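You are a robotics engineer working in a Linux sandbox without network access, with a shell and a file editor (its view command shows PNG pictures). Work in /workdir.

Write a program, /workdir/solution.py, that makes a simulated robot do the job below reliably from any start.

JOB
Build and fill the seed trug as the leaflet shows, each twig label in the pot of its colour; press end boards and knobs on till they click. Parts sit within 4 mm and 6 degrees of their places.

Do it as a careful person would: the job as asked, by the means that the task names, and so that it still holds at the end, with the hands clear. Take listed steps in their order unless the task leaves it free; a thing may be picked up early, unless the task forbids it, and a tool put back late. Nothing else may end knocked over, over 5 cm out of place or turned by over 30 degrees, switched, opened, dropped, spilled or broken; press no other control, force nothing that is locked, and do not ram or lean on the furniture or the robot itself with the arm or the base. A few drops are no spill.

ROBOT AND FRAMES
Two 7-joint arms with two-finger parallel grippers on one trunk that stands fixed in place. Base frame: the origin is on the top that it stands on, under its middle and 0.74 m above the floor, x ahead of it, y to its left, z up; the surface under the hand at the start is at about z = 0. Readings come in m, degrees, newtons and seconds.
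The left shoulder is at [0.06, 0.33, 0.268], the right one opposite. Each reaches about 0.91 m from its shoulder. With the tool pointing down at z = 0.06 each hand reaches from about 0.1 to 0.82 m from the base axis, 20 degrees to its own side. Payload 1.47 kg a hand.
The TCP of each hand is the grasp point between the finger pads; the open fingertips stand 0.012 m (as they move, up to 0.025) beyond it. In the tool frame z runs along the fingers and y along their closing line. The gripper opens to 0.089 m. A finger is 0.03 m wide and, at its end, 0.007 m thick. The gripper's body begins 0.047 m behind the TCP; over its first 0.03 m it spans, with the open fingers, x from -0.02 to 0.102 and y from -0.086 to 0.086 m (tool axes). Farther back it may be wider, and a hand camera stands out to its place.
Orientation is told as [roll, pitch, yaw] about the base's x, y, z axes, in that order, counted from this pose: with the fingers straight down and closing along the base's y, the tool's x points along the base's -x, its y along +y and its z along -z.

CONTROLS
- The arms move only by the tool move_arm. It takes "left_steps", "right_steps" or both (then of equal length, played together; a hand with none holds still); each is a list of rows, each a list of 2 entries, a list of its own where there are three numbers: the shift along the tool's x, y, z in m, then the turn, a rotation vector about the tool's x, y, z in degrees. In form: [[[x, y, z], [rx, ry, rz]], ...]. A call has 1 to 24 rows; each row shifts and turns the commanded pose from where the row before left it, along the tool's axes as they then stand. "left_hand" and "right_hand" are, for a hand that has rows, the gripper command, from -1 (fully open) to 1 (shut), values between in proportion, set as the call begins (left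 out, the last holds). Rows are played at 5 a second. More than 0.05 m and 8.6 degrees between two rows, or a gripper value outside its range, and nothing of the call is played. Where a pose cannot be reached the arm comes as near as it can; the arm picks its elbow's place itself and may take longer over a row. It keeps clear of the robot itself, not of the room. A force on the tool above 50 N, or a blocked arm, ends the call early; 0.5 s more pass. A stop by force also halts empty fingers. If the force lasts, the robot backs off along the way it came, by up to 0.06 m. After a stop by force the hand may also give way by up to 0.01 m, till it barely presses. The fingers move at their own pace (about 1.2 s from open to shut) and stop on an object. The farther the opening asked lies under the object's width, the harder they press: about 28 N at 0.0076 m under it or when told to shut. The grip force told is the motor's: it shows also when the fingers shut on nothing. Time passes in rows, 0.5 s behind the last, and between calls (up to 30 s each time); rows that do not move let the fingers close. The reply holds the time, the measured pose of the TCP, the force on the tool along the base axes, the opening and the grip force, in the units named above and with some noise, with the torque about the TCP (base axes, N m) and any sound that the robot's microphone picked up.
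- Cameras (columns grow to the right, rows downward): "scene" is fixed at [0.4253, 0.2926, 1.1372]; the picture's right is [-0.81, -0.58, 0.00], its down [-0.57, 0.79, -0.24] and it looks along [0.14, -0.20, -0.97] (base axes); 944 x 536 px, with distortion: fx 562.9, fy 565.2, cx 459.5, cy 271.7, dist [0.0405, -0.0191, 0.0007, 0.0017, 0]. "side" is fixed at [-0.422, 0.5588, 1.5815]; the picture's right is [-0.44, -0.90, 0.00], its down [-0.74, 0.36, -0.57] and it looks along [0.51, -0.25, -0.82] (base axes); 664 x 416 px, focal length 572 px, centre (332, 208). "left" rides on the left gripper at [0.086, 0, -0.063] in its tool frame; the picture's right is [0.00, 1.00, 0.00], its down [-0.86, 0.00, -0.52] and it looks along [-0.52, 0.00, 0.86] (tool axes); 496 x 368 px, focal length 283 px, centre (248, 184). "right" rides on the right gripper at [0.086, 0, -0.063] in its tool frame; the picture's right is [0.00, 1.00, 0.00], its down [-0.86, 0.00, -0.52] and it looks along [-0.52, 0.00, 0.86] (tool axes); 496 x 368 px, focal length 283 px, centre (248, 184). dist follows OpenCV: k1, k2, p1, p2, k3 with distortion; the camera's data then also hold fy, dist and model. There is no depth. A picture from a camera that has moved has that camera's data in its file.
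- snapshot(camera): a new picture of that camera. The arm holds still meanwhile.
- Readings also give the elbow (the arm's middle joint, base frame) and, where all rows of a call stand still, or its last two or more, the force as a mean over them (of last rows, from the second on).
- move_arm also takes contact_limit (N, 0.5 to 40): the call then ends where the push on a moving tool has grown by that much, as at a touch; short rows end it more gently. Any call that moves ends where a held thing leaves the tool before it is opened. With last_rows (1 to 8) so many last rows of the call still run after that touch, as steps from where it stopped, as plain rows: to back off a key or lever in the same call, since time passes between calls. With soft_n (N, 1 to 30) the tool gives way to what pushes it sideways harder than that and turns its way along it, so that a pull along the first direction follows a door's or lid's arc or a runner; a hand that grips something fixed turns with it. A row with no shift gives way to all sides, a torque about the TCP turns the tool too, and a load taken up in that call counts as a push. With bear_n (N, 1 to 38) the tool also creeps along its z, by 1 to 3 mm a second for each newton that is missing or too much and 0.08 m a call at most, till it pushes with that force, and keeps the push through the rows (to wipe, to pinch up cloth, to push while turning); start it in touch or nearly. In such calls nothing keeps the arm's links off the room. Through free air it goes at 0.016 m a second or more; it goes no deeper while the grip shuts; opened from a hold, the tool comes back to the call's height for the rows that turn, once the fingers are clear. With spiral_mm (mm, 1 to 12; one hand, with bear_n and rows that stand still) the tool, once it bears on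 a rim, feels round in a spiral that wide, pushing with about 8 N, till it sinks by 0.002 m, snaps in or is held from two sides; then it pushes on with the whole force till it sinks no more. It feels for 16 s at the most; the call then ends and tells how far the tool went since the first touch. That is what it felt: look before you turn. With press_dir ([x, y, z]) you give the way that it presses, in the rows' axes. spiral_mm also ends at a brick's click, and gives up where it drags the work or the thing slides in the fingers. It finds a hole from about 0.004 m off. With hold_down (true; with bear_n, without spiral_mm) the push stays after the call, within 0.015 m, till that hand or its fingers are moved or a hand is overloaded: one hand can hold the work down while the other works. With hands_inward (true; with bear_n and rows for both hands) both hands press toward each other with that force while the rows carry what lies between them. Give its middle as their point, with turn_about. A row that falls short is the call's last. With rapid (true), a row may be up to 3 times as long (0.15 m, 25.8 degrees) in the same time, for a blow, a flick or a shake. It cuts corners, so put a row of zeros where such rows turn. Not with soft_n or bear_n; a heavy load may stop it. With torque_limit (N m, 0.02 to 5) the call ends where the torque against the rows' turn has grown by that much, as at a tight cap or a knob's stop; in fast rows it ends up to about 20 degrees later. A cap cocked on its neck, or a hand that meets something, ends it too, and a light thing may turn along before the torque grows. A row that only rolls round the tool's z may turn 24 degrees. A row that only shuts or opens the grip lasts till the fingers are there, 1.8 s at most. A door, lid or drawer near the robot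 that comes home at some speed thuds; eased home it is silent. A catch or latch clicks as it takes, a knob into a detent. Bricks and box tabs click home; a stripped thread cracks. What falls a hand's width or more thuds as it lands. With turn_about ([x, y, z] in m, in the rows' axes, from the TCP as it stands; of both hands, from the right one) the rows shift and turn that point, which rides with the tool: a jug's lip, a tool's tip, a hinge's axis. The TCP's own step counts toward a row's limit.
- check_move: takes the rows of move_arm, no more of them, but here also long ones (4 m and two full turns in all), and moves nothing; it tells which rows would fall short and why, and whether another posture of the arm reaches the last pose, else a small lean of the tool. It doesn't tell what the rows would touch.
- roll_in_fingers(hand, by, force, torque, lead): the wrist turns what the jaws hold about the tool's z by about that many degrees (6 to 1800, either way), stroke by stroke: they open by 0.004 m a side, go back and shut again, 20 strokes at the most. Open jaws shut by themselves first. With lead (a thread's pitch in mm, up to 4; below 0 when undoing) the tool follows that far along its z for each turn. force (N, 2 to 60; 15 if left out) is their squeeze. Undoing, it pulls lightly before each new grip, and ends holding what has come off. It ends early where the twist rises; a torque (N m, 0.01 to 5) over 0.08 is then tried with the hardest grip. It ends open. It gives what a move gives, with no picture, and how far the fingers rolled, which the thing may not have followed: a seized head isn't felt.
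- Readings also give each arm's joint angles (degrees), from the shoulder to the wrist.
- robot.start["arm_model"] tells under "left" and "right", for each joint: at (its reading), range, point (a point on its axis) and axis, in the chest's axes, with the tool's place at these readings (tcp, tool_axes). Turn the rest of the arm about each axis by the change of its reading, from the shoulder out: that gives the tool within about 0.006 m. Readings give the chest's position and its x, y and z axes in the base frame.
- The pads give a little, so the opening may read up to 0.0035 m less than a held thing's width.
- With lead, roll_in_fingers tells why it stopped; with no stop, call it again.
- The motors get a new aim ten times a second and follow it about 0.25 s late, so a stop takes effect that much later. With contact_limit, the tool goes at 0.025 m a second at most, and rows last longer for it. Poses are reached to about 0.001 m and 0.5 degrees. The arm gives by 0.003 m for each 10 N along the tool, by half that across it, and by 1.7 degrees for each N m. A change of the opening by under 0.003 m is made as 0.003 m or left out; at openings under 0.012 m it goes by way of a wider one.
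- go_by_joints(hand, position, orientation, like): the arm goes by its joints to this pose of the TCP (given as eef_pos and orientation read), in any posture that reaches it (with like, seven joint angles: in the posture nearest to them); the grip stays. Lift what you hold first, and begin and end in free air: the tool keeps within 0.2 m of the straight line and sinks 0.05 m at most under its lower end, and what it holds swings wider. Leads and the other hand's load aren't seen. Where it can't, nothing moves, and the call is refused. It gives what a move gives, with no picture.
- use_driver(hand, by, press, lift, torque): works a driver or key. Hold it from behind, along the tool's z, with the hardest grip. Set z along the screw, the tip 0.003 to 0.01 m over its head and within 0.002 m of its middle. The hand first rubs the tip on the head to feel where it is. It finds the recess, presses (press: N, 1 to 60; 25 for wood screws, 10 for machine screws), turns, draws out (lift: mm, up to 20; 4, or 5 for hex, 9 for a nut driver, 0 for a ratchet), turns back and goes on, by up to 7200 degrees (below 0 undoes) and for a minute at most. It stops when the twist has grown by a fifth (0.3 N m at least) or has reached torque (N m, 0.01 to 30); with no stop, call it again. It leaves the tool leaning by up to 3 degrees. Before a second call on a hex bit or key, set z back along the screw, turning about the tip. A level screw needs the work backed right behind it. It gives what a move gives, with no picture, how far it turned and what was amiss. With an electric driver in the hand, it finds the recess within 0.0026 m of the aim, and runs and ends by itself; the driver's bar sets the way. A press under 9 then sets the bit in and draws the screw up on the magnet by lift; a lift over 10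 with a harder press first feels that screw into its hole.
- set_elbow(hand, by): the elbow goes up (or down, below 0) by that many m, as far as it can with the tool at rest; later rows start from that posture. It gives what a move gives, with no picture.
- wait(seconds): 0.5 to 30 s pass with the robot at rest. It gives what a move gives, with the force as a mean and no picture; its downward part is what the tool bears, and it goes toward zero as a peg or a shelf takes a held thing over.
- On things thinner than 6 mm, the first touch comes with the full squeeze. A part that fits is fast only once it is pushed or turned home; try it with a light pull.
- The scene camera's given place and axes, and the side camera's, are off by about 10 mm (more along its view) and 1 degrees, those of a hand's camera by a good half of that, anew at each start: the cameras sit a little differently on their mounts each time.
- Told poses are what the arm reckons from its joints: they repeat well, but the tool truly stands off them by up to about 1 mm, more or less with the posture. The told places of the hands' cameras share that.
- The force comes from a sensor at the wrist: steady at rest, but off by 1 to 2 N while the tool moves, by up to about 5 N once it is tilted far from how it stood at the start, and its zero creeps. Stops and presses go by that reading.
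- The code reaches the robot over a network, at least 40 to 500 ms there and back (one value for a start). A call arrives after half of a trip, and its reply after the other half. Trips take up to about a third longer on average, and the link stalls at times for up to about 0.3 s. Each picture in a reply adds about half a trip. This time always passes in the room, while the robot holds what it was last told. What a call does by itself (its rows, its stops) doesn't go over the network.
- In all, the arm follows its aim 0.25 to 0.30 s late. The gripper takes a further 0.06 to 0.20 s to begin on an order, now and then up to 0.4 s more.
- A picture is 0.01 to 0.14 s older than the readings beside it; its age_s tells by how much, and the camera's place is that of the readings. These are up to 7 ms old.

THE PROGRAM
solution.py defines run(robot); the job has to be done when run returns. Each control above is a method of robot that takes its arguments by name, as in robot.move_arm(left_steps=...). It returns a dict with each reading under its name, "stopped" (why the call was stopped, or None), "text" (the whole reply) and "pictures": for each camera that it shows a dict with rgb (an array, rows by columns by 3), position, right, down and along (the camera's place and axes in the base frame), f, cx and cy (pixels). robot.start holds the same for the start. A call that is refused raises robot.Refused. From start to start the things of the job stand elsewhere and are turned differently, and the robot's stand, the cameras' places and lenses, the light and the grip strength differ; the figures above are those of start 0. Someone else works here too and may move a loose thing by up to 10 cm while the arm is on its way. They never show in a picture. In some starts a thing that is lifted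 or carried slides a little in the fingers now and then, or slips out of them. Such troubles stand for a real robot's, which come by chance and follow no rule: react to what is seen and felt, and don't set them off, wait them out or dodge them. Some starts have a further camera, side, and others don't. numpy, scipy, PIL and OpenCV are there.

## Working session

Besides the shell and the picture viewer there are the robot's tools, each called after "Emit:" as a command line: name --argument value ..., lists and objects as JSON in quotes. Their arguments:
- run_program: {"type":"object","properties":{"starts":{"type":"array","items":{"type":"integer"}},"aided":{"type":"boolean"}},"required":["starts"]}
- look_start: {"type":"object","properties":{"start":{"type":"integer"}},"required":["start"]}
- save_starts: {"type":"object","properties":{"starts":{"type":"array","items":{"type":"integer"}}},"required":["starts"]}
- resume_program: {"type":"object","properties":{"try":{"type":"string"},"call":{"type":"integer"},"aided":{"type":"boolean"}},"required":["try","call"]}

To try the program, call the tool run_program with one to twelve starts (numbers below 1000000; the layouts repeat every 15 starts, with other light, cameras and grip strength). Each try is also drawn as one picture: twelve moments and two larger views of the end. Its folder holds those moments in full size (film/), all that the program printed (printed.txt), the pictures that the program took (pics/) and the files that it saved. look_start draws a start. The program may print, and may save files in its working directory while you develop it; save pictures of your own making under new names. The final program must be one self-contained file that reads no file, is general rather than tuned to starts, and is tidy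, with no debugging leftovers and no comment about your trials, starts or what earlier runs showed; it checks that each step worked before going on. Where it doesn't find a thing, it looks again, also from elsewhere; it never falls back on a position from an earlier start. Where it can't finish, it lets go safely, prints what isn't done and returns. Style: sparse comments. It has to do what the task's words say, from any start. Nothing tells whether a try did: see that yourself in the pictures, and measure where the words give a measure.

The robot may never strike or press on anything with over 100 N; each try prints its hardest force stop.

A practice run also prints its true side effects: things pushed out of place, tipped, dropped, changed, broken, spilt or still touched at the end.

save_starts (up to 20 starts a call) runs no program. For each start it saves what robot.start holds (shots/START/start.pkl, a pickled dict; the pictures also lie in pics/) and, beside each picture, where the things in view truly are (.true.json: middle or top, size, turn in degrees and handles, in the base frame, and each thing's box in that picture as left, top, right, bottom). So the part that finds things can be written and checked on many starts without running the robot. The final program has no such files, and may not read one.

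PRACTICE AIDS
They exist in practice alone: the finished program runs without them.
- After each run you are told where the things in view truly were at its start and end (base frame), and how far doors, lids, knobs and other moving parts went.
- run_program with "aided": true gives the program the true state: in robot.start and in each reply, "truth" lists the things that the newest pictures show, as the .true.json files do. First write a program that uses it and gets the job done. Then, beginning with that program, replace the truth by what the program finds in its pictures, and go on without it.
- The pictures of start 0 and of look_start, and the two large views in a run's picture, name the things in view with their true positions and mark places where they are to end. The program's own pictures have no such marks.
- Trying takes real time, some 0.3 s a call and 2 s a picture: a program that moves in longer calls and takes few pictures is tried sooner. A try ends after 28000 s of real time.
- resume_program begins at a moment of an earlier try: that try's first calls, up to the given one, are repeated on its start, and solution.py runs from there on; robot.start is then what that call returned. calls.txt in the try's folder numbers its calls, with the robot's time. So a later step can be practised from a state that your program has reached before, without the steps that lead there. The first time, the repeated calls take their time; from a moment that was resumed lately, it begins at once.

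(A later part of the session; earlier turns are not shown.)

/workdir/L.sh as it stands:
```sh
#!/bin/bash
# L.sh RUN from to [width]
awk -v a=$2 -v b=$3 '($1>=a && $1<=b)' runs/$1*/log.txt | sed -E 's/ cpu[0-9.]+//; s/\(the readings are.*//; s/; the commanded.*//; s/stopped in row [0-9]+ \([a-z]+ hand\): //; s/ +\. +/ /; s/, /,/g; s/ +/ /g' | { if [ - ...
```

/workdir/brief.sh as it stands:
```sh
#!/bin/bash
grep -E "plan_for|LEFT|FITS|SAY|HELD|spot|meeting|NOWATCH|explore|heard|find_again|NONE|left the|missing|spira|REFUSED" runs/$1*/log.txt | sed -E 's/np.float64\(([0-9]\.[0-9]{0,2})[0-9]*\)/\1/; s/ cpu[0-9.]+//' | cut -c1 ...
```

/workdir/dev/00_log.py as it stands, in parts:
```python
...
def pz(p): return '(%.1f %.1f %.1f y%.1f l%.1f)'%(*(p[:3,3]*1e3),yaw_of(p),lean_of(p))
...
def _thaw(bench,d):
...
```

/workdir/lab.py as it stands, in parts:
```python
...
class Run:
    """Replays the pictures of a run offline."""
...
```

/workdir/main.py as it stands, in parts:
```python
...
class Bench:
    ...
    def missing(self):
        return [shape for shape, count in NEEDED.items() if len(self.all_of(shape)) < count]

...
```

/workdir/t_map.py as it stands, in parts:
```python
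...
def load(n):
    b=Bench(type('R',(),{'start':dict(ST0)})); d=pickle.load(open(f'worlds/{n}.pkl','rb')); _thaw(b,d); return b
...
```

```bash
cd /workdir && ./brief.sh 043_start120 120 | grep -v "HELD\|insert\|FITS\|snap" | sed -n 4,22p; Q=1 ./L.sh 043_start120 160 175 150 | grep -v "PIC\|HELD" | awk '!s[$0]++' | cut -c1-150 | head -24; python3 - <<'E'
from lab import *
r=Run('043_start120'); b=r.bench; _thaw(b,r.final); b.state=r.final['state']
for t in b.things:
    if not t.carrier: print(t,pz(t.pose),end='; ')
print(b.missing(),b.lost)
E
```

```text
 45 explore None
 45 route NONE
 45 post_watcher NOWATCH
 54   . move l 8 bear_=21 soft_=1.5 t186 [403.8, 19.7, 128.2] F [-2.0, 1.9, 19.4] w10.1 q [44, 7, -1, 126, 0, 47, -48]  
 57 plan_for end board left tilt 0 cost 0.6 (520.5 -161.1 18.0 y5.7 l0.0) 
 68 explore None
 68 route NONE
 68 explore None
 68 route NONE
 68 post_watcher NOWATCH
 76   . move l 8 bear_=21 soft_=1.5 t262 [613.5, 19.0, 114.8] F [-0.6, 0.1, 19.5] w10.1 q [29, 39, 0, 81, -1, 60, -60]  
 79 plan_for slat left tilt 0 cost 1.5 (187.5 -45.0 11.9 y173.9 l0.0) 
 90 explore None
 90 route NONE
 90 explore None
 90 route NONE
 90 post_watcher NOWATCH
 99 plan_for slat left tilt 0 cost 1.3 (181.8 -96.2 11.9 y173.8 l0.0) 
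111 explore None
160 move l 18 t578 [719.4,141.5,219.6] F [-0.2,-0.1,-0.2] w46.8 q [26,45,-10,56,-9,76,-83] 
161 move l 18 t582 [563.4,94.8,323.7] F [0.0,0.1,0.0] w46.8 q [35,34,-12,53,0,108,-40] 
162 move l 17 t586 [392.3,92.7,436.3] F [-0.6,-0.4,-0.1] w46.8 q [43,23,-14,51,5,137,0] 
163 go_b l 0 t588 [449.9,51.7,196.6] F [-0.3,-0.1,-0.2] w46.8 q [34,30,0,80,1,100,2] miss0 
163 explore None
163 route NONE
163 post_watcher NOWATCH
165 move l 24 conta=6 t624 [450.3,52.6,103.9] F [-0.3,-0.3,-0.1] w46.8 q [34,36,1,87,1,89,2] 
167 move l 5 conta=6 t627 [451.7,51.0,103.7] F [-0.2,-0.1,0.2] w46.8 q [34,37,1,85,1,91,2] 
168 move l 21 conta=5 t631 [452.0,49.9,72.9] F [-0.4,0.0,1.2] w46.8 q [34,40,1,86,1,87,3] TOUCH
168 insert LEFT [0.0 0.3 -1.7 | 0.2 0.1 -0.1]
169 move l 1 left_=-0.25 t632 [451.4,50.6,72.9] F [-0.2,0.2,0.6] w56.0 q [34,40,1,86,1,87,3] 
170 move l 16 t636 [451.7,51.0,195.9] F [-0.1,-0.5,0.7] w56.0 q [34,32,1,77,0,103,3] 
171 FITS red pot True [0.2 0.2 0.4 | -0.2 0.5 -0.0]
171 plan_for yellow pot right tilt 0 cost 1.6 (98.2 135.3 0.1 y-2.3 l0.0) 
172 move r 1 right=-0.41 t641 [142.0,-191.9,551.5] F [0.6,0.7,-0.4] w62.7 q [14,51,172,105,-51,170,-48] 
173 go_b l 0 t643 [492.1,448.2,247.0] F [0.2,-0.2,0.5] w56.0 q [-15,13,0,96,0,93,1] miss1 
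174 go_b l 0 t645 [224.7,699.0,276.4] F [0.1,-0.1,0.4] w56.0 q [-63,-6,-3,114,0,82,0] miss3 
174 explore None
174 route NONE
174 plan_for yellow pot right tilt 0 cost 1.6 (98.2 135.3 0.1 y-2.3 l0.0) 
174 plan_for yellow pot right tilt 0 cost 1.8 (98.2 135.3 0.1 y-2.3 l0.0) 
174 plan_for yellow pot right tilt 0 cost 1.9 (98.2 135.3 0.1 y-2.3 l0.0) 
174 plan_for yellow pot right tilt 10 cost 2.0 (98.2 135.3 0.1 y-2.3 l0.0) 
floor (509.6 21.5 0.2 y-0.2 l0.2); leaflet (491.3 -301.1 -0.2 y-180.0 l0.1); end rack (517.2 -135.0 -0.1 y5.5 l0.0); slat rack (184.9 -70.3 -0.2 y173.9 l0.0); handle (776.2 -158.3 0.1 y0.8 l0.0); label holder (186.2 38.9 -0.0 y172.9 l0.1); yellow pot (98.2 135.3 0.1 y-2.3 l0.0); purple pot (214.2 155.2 0.2 y0.4 l0.0); green pot (620.9 289.1 0.1 y3.2 l0.0); white pot (502.0 223.7 0.8 y3.9 l0.0); blue pot (228.1 -211.3 0.1 y-8.2 l0.0); knob (348.6 -66.8 0.0 y-3.4 l0.0); knob (143.6 -209.1 0.0 y2.8 l0.0); plate stand (772.1 -35.3 0.1 y176.8 l0.1); [] []
```

```bash
cd /workdir && Q=1 ./L.sh 043_start120 1 46 150 | grep " r \|REFUS\|route" | cut -c1-170 | head -30; Q=1 ./L.sh 043_start120 154 160 250 | grep -v "HELD" | cut -c1-250 | head -8; python3 -c "
import pickle;s=pickle.load(open('shots/0/start.pkl','rb'));print(s['arm_model']['right']['range'])"
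```

```text
 4 move r 8 t10 [414.0,-205.7,400.1] F [0.0,-0.2,-0.4] w88.8 q [2,-19,14,107,4,91,-165] 
 5 go_b r 0 t14 [196.0,-636.9,410.4] F [0.1,0.2,0.2] w88.8 q [-65,-25,-1,111,0,94,0] miss1 
 6 go_b r 0 t16 [223.3,-698.6,276.0] F [0.2,0.4,-0.3] w88.8 q [-63,-6,-3,114,0,82,0] miss3 
 8 go_b r 0 t30 [464.4,-197.7,479.0] F [0.1,0.2,-0.2] w88.8 q [3,-2,19,78,-7,105,-85] miss20 
 17 go_b r 0 t50 [518.5,59.0,189.8] F [0.1,0.4,-0.1] w88.8 q [46,40,-1,66,-12,87,-43] miss1 
 19 go_b r 0 t56 [518.4,-37.5,202.3] F [0.2,0.3,-0.2] w88.8 q [33,14,-2,104,3,60,120] miss2 
 23 go_b r 0 t64 [314.3,-12.4,171.0] F [0.3,0.1,-0.1] w88.8 q [70,-9,7,152,-82,59,138] miss4 
 25 go_b r 0 t80 [183.7,53.5,204.3] F [-0.3,-0.5,-0.3] w88.8 q [69,-6,5,127,-4,66,151] miss5 
 27 go_b r 0 t84 [483.4,-308.7,321.5] F [-0.1,0.0,0.0] w88.8 q [11,-4,-7,105,-2,87,76] miss9 
 28 go_b r 0 t87 [225.2,-698.5,436.2] F [0.3,0.1,-0.2] w88.8 q [-40,-2,-25,82,0,109,1] miss26 
 29 go_b r 0 t90 [224.1,-698.7,276.2] F [0.1,0.2,-0.2] w88.8 q [-62,-6,-4,114,0,82,0] miss4 
 44 go_b r 0 t131 [366.2,-314.2,432.1] F [0.1,-0.1,0.3] w88.8 q [12,-34,5,117,-18,94,-58] miss0 
 45 go_b r 0 t136 [145.4,-190.9,551.4] F [0.2,0.1,0.0] w88.8 q [16,52,172,105,-52,171,-50] miss158 
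 45 route NONE
 45 route NONE
154 PIC left
155 move l 13 conta=3 t567 [827.4,197.8,57.8] F [-0.3,0.0,0.7] w62.4 q [18,62,-8,60,-21,38,-122] 
156 move l 1 left_=1 t569 [827.3,197.8,57.9] F [-0.4,0.2,1.1] w46.8 q [18,62,-8,60,-21,38,-122] 
157 move l 11 t572 [827.5,197.7,127.7] F [-0.3,0.3,-0.1] w46.8 q [18,56,-7,59,-20,45,-125] 
158 PIC left
159 REFUSED go_by_joints it found no way there; nothing moved
160 move l 18 t578 [719.4,141.5,219.6] F [-0.2,-0.1,-0.2] w46.8 q [26,45,-10,56,-9,76,-83] 
[[-175.0, 175.0], [-116.0, 118.0], [-175.0, 175.0], [-3.0, 181.0], [-175.0, 175.0], [-95.0, 178.0], [-175.0, 175.0]]
```

```bash
cd /workdir && wc -l src/*.py && cat src/50_hand.py
```

```text
   196 src/10_geometry.py
   128 src/20_arm.py
   260 src/30_shapes.py
   434 src/40_sight.py
   410 src/50_hand.py
   411 src/60_bench.py
   180 src/70_grips.py
   541 src/80_job.py
  2560 total
# ---------------------------------------------------------------- moving

STILL = [[0.0, 0.0, 0.0], [0.0, 0.0, 0.0]]
ROW_SHIFT, ROW_TURN = 0.04, 8.0
SLIDING = np.array([1, 0, 1, 0, 1, 0])
LEVERS = np.array([1.0, 1.0, 0.7, 0.8, 0.4, 0.5, 0.25])


class Barred(Trouble):
    """An arm cannot get to where it was sent."""


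def eased(rows):
    """Fractions along a stretch that would take this many rows at full speed, with a soft start and end."""
    steps = np.arange(int(np.ceil(rows + 1.2)))
    speed = np.minimum(1, (np.minimum(steps, steps[::-1]) + 0.6) / 1.8)
    return np.cumsum(speed) / speed.sum()


def straight(start, goal, step):
    way = untwist(inverse(start) @ goal)
    rows = max(apart(start, goal) / step, angle_between(start, goal) / ROW_TURN * ROW_SHIFT / 2 / step)
    return [start @ twist(way * part) for part in eased(rows)]


def gaps_at(boxes, poses, obstacles, most):
    """For each pose, the gap between the boxes there and the obstacles."""
    return boxes.at(poses).gaps(obstacles, most).reshape(-1, len(boxes)).min(1)


def room(boxes, poses, obstacles, most=0.05):
    """The same, with the table as a further obstacle."""
    return np.minimum(gaps_at(boxes, poses, obstacles, most), boxes.at(poses).bottom().reshape(-1, len(boxes)).min(1))


class Hand:
    """One arm with its gripper and camera."""

    def __init__(self, bench, name):
        self.bench, self.name, self.camera = bench, name, Camera()
        self.arm = Arm(bench.state["arm_model"][name], bench.state["chest position"])
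        self.held, self.grasp, self.grip, self.held_width = None, None, None, 0.0
        self.stand, self.failed = None, []
        side = np.sign(self.arm.shoulder[1])
        self.aloft = np.array([self.arm.sign * side * 66.0, -25, 0, 111, 0, 94, 0])
        self.parked = np.array([self.arm.sign * side * 66.0, -6, 0, 114, 0, 82, 0])

    def reading(self, key):
        return np.array(self.bench.state[f"{self.name}_{key}"], float)

    @property
    def other(self):
        return next(hand for hand in self.bench.hands if hand is not self)

    @property
    def pose(self):
        pose = shift(*self.reading("eef_pos"))
        pose[:3, :3] = Rotation.from_euler("xyz", self.reading("orientation"), degrees=True).as_matrix()
        return pose @ FINGERS_DOWN

    @property
    def joints(self):
        return self.reading("joint angles")

    @property
    def opening(self):
        return float(self.reading("grip_width"))

    def body(self, joints=None):
        pose = self.pose if joints is None else self.arm.tool(joints)
        links = self.arm.links(self.joints if joints is None else joints)
        return join([*links, self.arm.column, hand_boxes(self.opening).at(pose)])

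    def body_to_stay(self):
        """Its body where it stands if it holds something, else where it would wait."""
        return self.body(None if self.held else self.parked)

    def tool_boxes(self):
        boxes = hand_boxes(self.opening)
        if self.held:
            sunk = inverse(self.pose) @ raised(self.held.pose, -0.02)
            boxes += self.held.shape.boxes.at([self.grip, sunk])
        return boxes

    def take(self, thing, grasp):
        thing.rest_on(None)
        self.held, self.grasp, self.held_width = thing, grasp, self.opening
        self.grip = inverse(self.pose) @ thing.pose @ grasp.entry @ inverse(grasp.pose)
        self.square_grip()

    def grip_slack(self):
        """How far the held part may sit off its grip; the turn of a small one is too hard to see."""
        return GRIPPED * [1, 1, 1, 1, min(self.held.shape.size / 0.06, 1) ** 2, 1] if self.grasp.firm else SETTLED

    def grasp_as_held(self):
        grasp = copy.copy(self.grasp)
        grasp.pose = inverse(self.grip)
        return grasp

    def square_grip(self):
        """The flat pads leave a part only a slide along them and a turn about their closing line."""
        if self.grasp.firm:
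            self.grip = twist(untwist(self.grip @ self.grasp.pose) * SLIDING) @ inverse(self.grasp.pose)
        self.held.move(self.pose @ self.grip)

    def oddness(self, poses):
        """How many samples of its outline have to speak for each of these poses of the held part, to be believed."""
        pads = self.pose @ shift(z=0.012)
        changes = poses @ inverse(self.pose @ self.grip) @ pads - pads
        aside, drop = np.linalg.norm(changes[:, :2, 3], axis=1), abs(changes[:, 2, 3])
        return 800 * aside + 150 * drop + 25 * np.linalg.norm(changes[:, :3, 0], axis=1)

    def likely_slides(self, views, samples):
        """The poses to which the held part may have slid in the fingers that fit the views best."""
        pads = self.pose @ shift(z=0.012)
        down = unit(-UP @ pads[:3, :3] * [1, 0, 1])
        moves = np.array([[*(down * drop + np.cross(down, [0, aside, 0])), 0, np.radians(angle), 0]
                          for drop in np.arange(-0.009, 0.042, 0.0015) for aside in (0, -0.003, 0.003, -0.007, 0.007)
                          for angle in (0, -3, 3, -6, 6, -10, 10, *range(-45, -10, 5), *range(15, 50, 5))])
        poses = pads @ twist(moves) @ inverse(pads) @ self.pose @ self.grip
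        masks = {view: view.free_of(view.body) for view in views}
        scores = samples * outline_scores(masks, self.held.whole(), poses, 400) - self.oddness(poses)
        chosen = []
        for k in np.argsort(-scores)[:200]:
            if all(abs((moves[k] - moves[other]) / GRIPPED).max() > 0.9 for other in chosen):
                chosen.append(k)
        return poses[chosen[:3]]

    def sight_load(self, views):
        """Measures in the views how the part sits in the fingers."""
        thing, things = self.held, self.bench.things

        def fitted(pose):
            thing.move(pose)
            fit(views, {thing: self.grip_slack()}, things, (6, 4, 2.5, 1.5), axes={thing: self.pose})
            return thing.pose, *support(views, [thing], things)

        self.square_grip()
        tries = [fitted(thing.pose)]
        samples = max(tries[0][2], 15)
        if tries[0][1] < 0.9:
            tries += [fitted(pose) for pose in self.likely_slides(views, samples)]
        poses, shares, _ = map(np.array, zip(*tries))
        thing.move(poses[np.argmax(samples * shares - self.oddness(poses))])
        slid = by_its_ends(views, thing, things)
        if apart(slid, thing.pose) > MM:
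            fitted(slid)
        self.grip = inverse(self.pose) @ thing.pose

    def call(self, method, **arguments):
        try:
            self.bench.state = getattr(self.bench.robot, method)(**arguments)
        except self.bench.robot.Refused as refusal:
            raise Barred(f"the {self.name} arm refused a move: {refusal}") from None
        self.bench.clicks += ("snap" in self.bench.state["text"]) - ("pop" in self.bench.state["text"])
        for hand in self.bench.hands:
            hand.mind_load(hand is self and "left the tool" in (self.bench.state["stopped"] or ""))
        return self.bench.state["stopped"]

    def mind_load(self, gone):
        if self.held:
            self.held.move(self.pose @ self.grip)
            if gone or self.opening < self.held_width - 0.004:
                thing, self.held = self.held, None
                self.bench.lose(thing)
                raise Trouble(f"the {thing} slipped out of the {self.name} hand")

    def play(self, rows, opening=None, **options):
        if opening is not None:
            options[f"{self.name}_hand"] = float(np.clip(1 - 2 * opening / FULL_OPENING, -1, 1))
        return self.call("move_arm", **{f"{self.name}_steps": rows}, **options)

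    def rows_through(self, poses):
        steps = [untwist(inverse(a) @ b) for a, b in zip([self.pose, *poses], poses)]
        return [[step[:3].tolist(), np.degrees(step[3:]).tolist()] for step in steps]

    def follow(self, poses, **options):
        """Leads the tool through the poses; returns why it stopped early, if it did."""
        for part in np.array_split(poses, -(-len(poses) // 22)):
            stopped = self.play(self.rows_through(part) + [STILL] * 2, **options)
            if stopped:
                return stopped
        return None

    def glide(self, goal, step=0.015, **options):
        return self.follow(straight(self.pose, goal, step), **options)

    def is_at(self, goal, within=0.003):
        return apart(self.pose, goal) < within and angle_between(self.pose, goal) < within * 600

    def arrive(self, goal, within=0.002):
        """Takes up what is left of the way to the goal."""
        for _ in range(2):
            if self.is_at(goal, within) or not self.is_at(goal, 0.025) or self.glide(goal, contact_limit=4):
                break
        if not self.is_at(goal):
            raise Barred(f"the {self.name} arm fell short")

    def bear(self, force, spiral=0, rows=()):
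        """Presses straight down with this force, giving way sideways or else feeling round in a spiral."""
        manner = {"spiral_mm": spiral} if spiral else {"soft_n": 10 if rows else 1.5}
        self.play([STILL] * (4 if rows else 8) + list(rows), bear_n=force,
                  press_dir=(-UP @ self.pose[:3, :3]).tolist(), **manner)

    def set_opening(self, opening):
        if abs(opening - self.opening) > 0.002:
            self.play([STILL], opening)

    def arm_room(self, postures, obstacles, most=0.05):
        """The gap between the arm's links and the obstacles; the shoulder counts once the tall leaflet is found."""
        links = self.arm.links(postures)[0 if self.bench.all_of(LEAFLET) else 1:]
        return np.min([np.minimum(link.gaps(obstacles, most), link.bottom()).reshape(len(postures), -1).min(1)
                       for link in links], 0)

    def robot_room(self, postures, tool, other):
        """The gap between this arm with its tool and the rest of the robot, at each posture."""
        own = gaps_at(tool, self.arm.tool(postures), MAST + other + self.arm.column + self.arm.crown, 0.06)
        return np.minimum(own, self.arm_room(postures, MAST + other, 0.06) + 0.02)

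    def lifted(self, near, free):
        """Free ways up from this posture, drawn aside where need be, and back along the tool."""
        pose = self.arm.tool(near)[0]
        outward = unit((pose[:3, 3] - self.arm.shoulder) * [1, 1, 0])
        asides = [outward * pull for pull in (0, -0.03, -0.07, -0.12, -0.2, -0.3, 0.05, 0.12)]
        asides += [apply(turn("z", yaw), outward * 0.09) for yaw in (150, 210, 110, 250, 60, 300)]
        groups = [[shift(*(aside + UP * z)) @ pose for aside in asides] for z in (0.04, 0.09, 0.16, 0.24, 0.34)]
        groups += [[pose @ shift(z=-back)] for back in (0.08, 0.16) if lean_of(pose) < 165]
        ways = [[near]]
        for joints, fine in (self.arm.solve(group, near) for group in groups):
            further = (way + [posture] for posture in joints[fine & (abs(joints[:, 6] - near[6]) < 90)]
                       for way in (ways[0], ways[-1]) if free(way[-1], posture))
            ways.extend(itertools.islice(further, 1))
        return ways

    def between(self, start, goal):
        """Postures close together on the joints' direct way."""
        poses = self.arm.tool(np.linspace(start, goal, 7))
        pace = max(apart(a, b) + angle_between(a, b) / 400 for a, b in zip(poses, poses[1:]))
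        return np.linspace(start, goal, 3 + int(6 * pace / 0.02))

    def ways(self, start, goal, free):
        """Lists of postures to go by, from the most direct to ever wider detours."""
        yield [start, goal]
        ups, downs = self.lifted(start, free), self.lifted(goal, free)
        pairs = [(ups[i], downs[j]) for i, j in sorted(itertools.product(range(len(ups)), range(len(downs))), key=sum)]
        for up, down in pairs:
            yield up + down[::-1]
        for up, down in pairs:
            yield up + [np.r_[way[-1][0], self.aloft[1:6], way[-1][6]] for way in (up, down)] + down[::-1]

    def explore(self, start, goal, clear):
        """Grows a tree of random moves from either end till the two meet; returns the way, or None."""
        def grow(tree, toward):
            path = min(tree, key=lambda path: np.linalg.norm((path[-1] - toward) * LEVERS))
            postures = self.between(path[-1], toward)
            count = np.logical_and.accumulate(clear(postures)).sum()
            if count == len(postures) or count > 3:
                tree.append(path + [toward if count == len(postures) else postures[count * 2 // 3]])
                return tree[-1]
            return path

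        trees = [[start]], [[goal]]
        for turn_of in range(400):
            own, other = trees[turn_of % 2], trees[1 - turn_of % 2]
            toward = own[CHANCE.integers(len(own))][-1] + CHANCE.normal(size=7) * CHANCE.choice([3, 8, 20]) / LEVERS
            if CHANCE.random() < 0.3:
                toward[:6] = self.aloft[:6] + CHANCE.normal(size=6) * [50, 10, 0, 10, 20, 20]
            toward[2] *= 0.2
            path = grow(own, toward.clip(*self.arm.limits.T))
            back = grow(other, path[-1])
            if back[-1] is path[-1]:
                return (path + back[-2::-1])[::-1 if turn_of % 2 else 1]
        return None

    def route(self, goal, thorough):
        """Postures to go by on a free way to the goal posture, or None."""
        start = self.joints
        tool, obstacles, other = self.tool_boxes(), self.bench.obstacles(self.held), self.other.body()
        ends = self.arm.tool([start, goal])

        def gaps(postures):
            poses = self.arm.tool(postures)
            return np.array([room(tool, poses, Boxes(), 1.0), room(tool, poses, obstacles),
                             self.arm_room(postures, obstacles), self.robot_room(postures, tool, other)])

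        at_ends, verdicts = gaps(np.array([start, goal])), {}

        def clear(postures, berth):
            """The gaps asked for grow from what there is at either end."""
            poses = self.arm.tool(postures)
            away = (np.linalg.norm(poses[:, None, :3, 3] - ends[:, :3, 3], axis=2)
                    + 0.06 * np.linalg.norm(poses[:, None, :3, :3] - ends[:, :3, :3], axis=(2, 3)))
            grown = at_ends[:, None] - 0.004 + np.multiply.outer([0.3, 0.15, 0.07, 0.07], (away - 0.04).clip(0))
            return (gaps(postures) > np.minimum(grown.min(2), [[0.07], [berth], [berth], [min(berth, 0.025)]])).all(0)

        def free(a, b, berth):
            key = (frozenset((a.tobytes(), b.tobytes())), berth)
            if key not in verdicts:
                verdicts[key] = clear(self.between(a, b), berth).all()
            return verdicts[key]

        usual, least = self.bench.berth, self.bench.berth * 0.6
        for berth, tries in ((0.045, 20), (usual, None), (least, None if thorough else 0)):
            ways = self.ways(start, goal, functools.partial(free, berth=min(berth, usual)))
            for way in itertools.islice(ways, tries):
                legs = list(zip(way, way[1:]))
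                if all(free(*leg, berth) for leg in (legs[-1], *legs[:-1])):
                    return way[1:]
        path = self.explore(start, goal, functools.partial(clear, berth=least)) if thorough else None
        if not path:
            return None
        way = [0]
        while way[-1] < len(path) - 1:
            here = way[-1]
            further = (k for k in range(len(path) - 1, here + 1, -1) if free(path[here], path[k], least))
            way.append(next(further, here + 1))
        return [path[k] for k in way[1:]]

    def repose(self, joints):
        """Goes to a posture by the joints, which keeps the elbow up."""
        pose = self.arm.tool(joints)[0] @ inverse(FINGERS_DOWN)
        return self.call("go_by_joints", hand=self.name, position=pose[:3, 3].tolist(), like=joints.tolist(),
                         orientation=Rotation.from_matrix(pose[:3, :3]).as_euler("xyz", degrees=True).tolist())

    def swing(self, goal):
        """Takes the joints' direct way to a posture, in nearly straight stretches; False if it ends in another."""
        postures = self.between(self.joints, goal)
        poses = self.arm.tool(postures)
        points = poses[:, :3, 3]
        bulge = np.linalg.norm(np.cross(points - points[0], unit(points[-1] - points[0])), axis=1).max()
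        if bulge > 0.13 or points[:, 2].min() < points[[0, -1], 2].min() - 0.03:
            return self.swing(postures.mean(0)) and self.swing(goal)
        if abs(goal - self.joints).max() > 12 or not self.is_at(poses[-1]):
            try:
                stopped = self.repose(goal)
            except Barred:
                stopped = self.follow(poses[1:])
            if stopped:
                raise Trouble(f"the {self.name} arm was stopped on its way: {stopped}")
        return abs(goal - self.joints).max() < 24

    def clear_way(self, joints, make_room, thorough):
        """A free way to a posture; the other arm makes room if it has to."""
        other = self.other
        movable = make_room and not other.held and not other.is_parked()
        blocked = movable and self.robot_room(joints[None], self.tool_boxes(), other.body())[0] < 0.02
        way = None if blocked else self.route(joints, thorough and not movable)
        if way is None and movable:
            try:
                other.go(other.parked, False)
            except Barred:
                self.go(self.parked, False)
                other.go(other.parked, False)
            way = self.route(joints, thorough)
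        if way is None:
            raise Barred(f"no free way for the {self.name} arm")
        return way

    def go(self, joints, make_room=True, thorough=True):
        """Goes to a posture, and plans anew wherever the arm takes another posture than it was given."""
        self.withdraw()
        for _ in range(5):
            way = self.clear_way(joints, make_room, thorough)
            if all(map(self.swing, way)) or self.is_at(self.arm.tool(joints)[0], 0.01):
                return
        raise Barred(f"the {self.name} arm does not keep to its way")

    def travel(self, joints, thorough=True):
        try:
            self.go(joints, thorough=thorough)
            self.arrive(self.arm.tool(joints)[0])
        except Trouble as trouble:
            if thorough or not isinstance(trouble, Barred):
                self.failed.append(joints)
            raise

    def dislike(self, joints):
        """A cost for postures like those that did not work out."""
        return sum(3.0 * ramp(abs(joints - failed).max(-1), span, 0) for failed in self.failed for span in (4, 6, 30))

    def prepare_fingers(self, opening):
        """Sets the opening of the empty hand, at the nearest place where the fingers have the room for it."""
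        self.withdraw()
        if abs(opening - self.opening) > 0.002:
            swept = join([hand_boxes(width) for width in np.linspace(self.opening, opening, 6)])
            postures = [way[-1] for way in self.lifted(self.joints, lambda a, b: True)] + [self.parked]
            first = np.argmax(room(swept, self.arm.tool(postures), self.bench.clutter() + self.other.body()) > 0.005)
            if first:
                self.go(postures[first])
            self.set_opening(opening)

    def approach(self, stand):
        self.travel(stand.joints_above)
        self.stand = stand

    def withdraw(self):
        """Rises straight out of the stand at which the hand has worked."""
        rise = (self.stand.above - self.pose)[:3, 3] @ self.stand.up if self.stand else 0.0
        if rise > 0.003 and self.glide(raised(self.pose, rise, self.stand.up), 0.01):
            raise Trouble(f"the {self.name} hand is caught")
        self.stand = None

    def is_parked(self):
        return self.is_at(self.arm.tool(self.parked)[0], 0.02)

    def park(self):
        if not self.is_parked():
            self.go(self.parked)
```

```bash
cd /workdir && cat src/20_arm.py
```

```text
# ---------------------------------------------------------------- the robot's body

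HANDS = ("left", "right")
FULL_OPENING = 0.0888
LINKS = np.array([[0, 0, 0], [0, 0, 0], [0, 0, 293], [52.5, 0, 0], [-77.5, 0, 342.5], [0, 0, 0], [-76, 0, 97]]) * MM
TOOL = shift(z=0.1498) @ turn("z", 180)
FINGERS_DOWN = turn("y", 180)
LENS = shift(0.086, 0, -0.063) @ turn("y", -31.1) @ turn("z", 90)
LINK_BOXES = {
    1: block(0, 0, -70, 8, 0, 115).grown(0.06),
    2: bar((0, 0, -170), (0, 0, -70), radius=56) + bar((0, 0, -90), (52, -20, 0), radius=58),
    3: join([bar((0, -25, 0), (0, 75, 0), radius=62), bar((0, 68, 0), (-77, 65, 80), radius=58),
             bar((0, 0, 0), (-77, 0, 80), radius=56), bar((0, 60, 0), (-77, 0, 190), radius=55),
             block(-77, -77, 0, 50, 80, 125).grown(0.054), bar((-77, 0, 80), (-77, 0, 230), radius=51)]),
    4: block(0, 0, -18, 44, -70, 0).grown(0.047),
    5: block(-76, 0, -12, 12, 0, 0).grown(0.046) + bar((-76, 0, 5), (-76, 0, 65), radius=45),
}
MAST = join([drum(52, 0, 50), block(-130, 45, -32, 32, 0, 125), block(-65, -20, -22, 22, 0, 1000),
             block(-110, 80, -70, 70, 680, 1000)])
WALLS = block(-400, -230, -2000, 2000, 0, 2000) + block(1120, 1300, -2000, 2000, 0, 2000)
COLUMN = join([drum(70, 0, 110, 12), drum(54, 0, 300, 12), block(-95, -50, -30, 30, 0, 70)])
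PALM = join([block(-23, 23, -53, 53, -77, -45), block(-31, 31, -53, 53, -115, -77),
             block(-38, 38, -53, 53, -180, -115), block(-58, -30, -18, 18, -119, -79)])
CAMERA_BODY = block(72, 104, -14, 14, -96, -58) + bar((34, 0, -122), (82, 0, -88), 9, 9)


def finger_swing(opening):
    return np.arcsin((opening / 2 - 0.0089) / 0.055)


def tip_reach(opening):
    """How far the fingertips stand beyond the TCP."""
    return 0.055 * np.cos(finger_swing(opening)) - 0.030


def finger_boxes(opening):
    y, tip = opening / 2 / MM, tip_reach(opening) / MM
    swing = finger_swing(opening) + np.radians(26)
    knuckle = (0, 35 + 47 * np.sin(swing), -90 + 47 * np.cos(swing))
    finger = join([block(-15.3, 15.3, y, y + 7, tip - 38, tip), block(-10, 10, y, y + 14, tip - 38, tip - 13),
                   block(-15, 15, y + 1, y + 19, tip - 54, tip - 38),
                   bar((0, y + 14, tip - 48), knuckle, 8, 0, radius=7), bar(knuckle, (0, 35, -90), radius=8)])
    return finger.at([np.eye(4), turn("z", 180)])


def hand_boxes(opening):
    return finger_boxes(opening) + PALM + CAMERA_BODY


class Arm:
    """Kinematics of one arm; joint angles in degrees, many postures at a time."""

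    def __init__(self, model, chest):
        self.shoulder = np.array(model["point"][0]) + chest
        self.sign = np.sign(model["axis"][0][2])
        self.limits = np.array(model["range"]) + [[8, -8], [8, -8], [8, -8], [36, -18], [8, -8], [8, -8], [12, -12]]
        self.column = COLUMN.at(shift(*self.shoulder[:2]))
        self.parts = {k: boxes if self.shoulder[1] > 0 else boxes.mirrored() for k, boxes in LINK_BOXES.items()}
        self.crown = Boxes(shift(*self.shoulder), [0, 0, 0], 0.1)

    def frames(self, joints):
        joints = np.radians(np.reshape(joints, (-1, 7)))
        pose, frames = shift(*self.shoulder), []
        for k in range(7):
            i, j, angle = (2, 0, joints[:, k]) if k % 2 else (0, 1, self.sign * joints[:, k])
            step = np.tile(shift(*LINKS[k]), (len(joints), 1, 1))
            step[:, i, i] = step[:, j, j] = np.cos(angle)
            step[:, j, i], step[:, i, j] = np.sin(angle), -np.sin(angle)
            pose = pose @ step
            frames.append(pose)
        return frames + [pose @ TOOL]

    def tool(self, joints):
        return self.frames(joints)[-1]

    def links(self, joints):
        """The links' boxes, one group for each link."""
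        frames = self.frames(joints)
        return [boxes.at(frames[k]) for k, boxes in self.parts.items()]

    def first_guess(self, poses):
        along = poses[:, :3, 2]
        knee = poses[:, :3, 3] - 0.2468 * along - self.shoulder
        bearing = np.arctan2(knee[:, 1], knee[:, 0])
        pitch = np.arctan2(along[:, 0] * np.cos(bearing) + along[:, 1] * np.sin(bearing), along[:, 2]) % (2 * np.pi)
        out = np.hypot(knee[:, 0], knee[:, 1]) + 0.076 * np.cos(pitch)
        height = knee[:, 2] - 0.076 * np.sin(pitch)
        upper, fore = np.hypot(0.0525, 0.293), np.hypot(0.0775, 0.3425)
        bend = np.arccos(np.clip((out ** 2 + height ** 2 - upper ** 2 - fore ** 2) / (2 * upper * fore), -1, 0.98))
        lift = np.arctan2(out, height) - np.arctan2(fore * np.sin(bend), upper + fore * np.cos(bend))
        joints = np.zeros((len(poses), 7))
        joints[:, 0] = self.sign * np.degrees(bearing)
        joints[:, 1] = np.degrees(lift) - 10.2
        joints[:, 3] = np.degrees(bend) + 22.9
        joints[:, 5] = np.degrees(pitch) - joints[:, 1] - joints[:, 3]
        rest = self.tool(joints)[:, :3, :3].transpose(0, 2, 1) @ poses[:, :3, :3]
        joints[:, 6] = self.sign * np.degrees(np.arctan2(rest[:, 1, 0] - rest[:, 0, 1], rest[:, 0, 0] + rest[:, 1, 1]))
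        return joints

    def flipped_guess(self, poses):
        """Postures with the wrist turned over, which reach nearer to the shoulder."""
        joints = self.solve(poses)[0]
        roll = -150 * np.sign(joints[:, 4])
        return np.c_[joints[:, :2], 0 * roll, joints[:, 3].clip(None, 150), roll, -joints[:, 5], joints[:, 6] + 180]

    def solve(self, poses, like=None):
        """Elbow-up postures for the tool poses, or those nearest to `like`; and which of them can be taken."""
        poses = np.reshape(poses, (-1, 4, 4))
        like = self.first_guess(poses) if like is None else np.broadcast_to(like, (len(poses), 7))
        joints = like.astype(float)
        for _ in range(10):
            frames = self.frames(joints)
            tool = frames[-1]
            error = np.c_[poses[:, :3, 3] - tool[:, :3, 3],
                          0.1 * np.cross(tool[:, :3, :3], poses[:, :3, :3], axis=1).sum(2)]
            axes = np.stack([f[:, :3, 1] if k % 2 else self.sign * f[:, :3, 2] for k, f in enumerate(frames[:7])], 1)
            levers = tool[:, None, :3, 3] - np.stack([f[:, :3, 3] for f in frames[:7]], 1)
            jacobian = np.concatenate([np.cross(axes, levers), 0.2 * axes], 2)
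            ease = np.radians(like - joints) * [0, 0, 0.7, 0, 0.2, 0, 0]
            wanted = error - (ease[:, None] @ jacobian)[:, 0]
            square = jacobian.transpose(0, 2, 1) @ jacobian + 2e-6 * np.eye(6)
            step = ease + (jacobian @ np.linalg.solve(square, wanted[..., None]))[..., 0]
            joints += np.degrees(step / np.maximum(1, abs(step).max(1, keepdims=True) / 0.5))
        joints = (joints + 180) % 360 - 180
        within = ((joints > self.limits[:, 0]) & (joints < self.limits[:, 1])).all(1)
        return joints, within & (abs(error).max(1) < 0.001) & (abs(joints[:, 2]) < 45)
```

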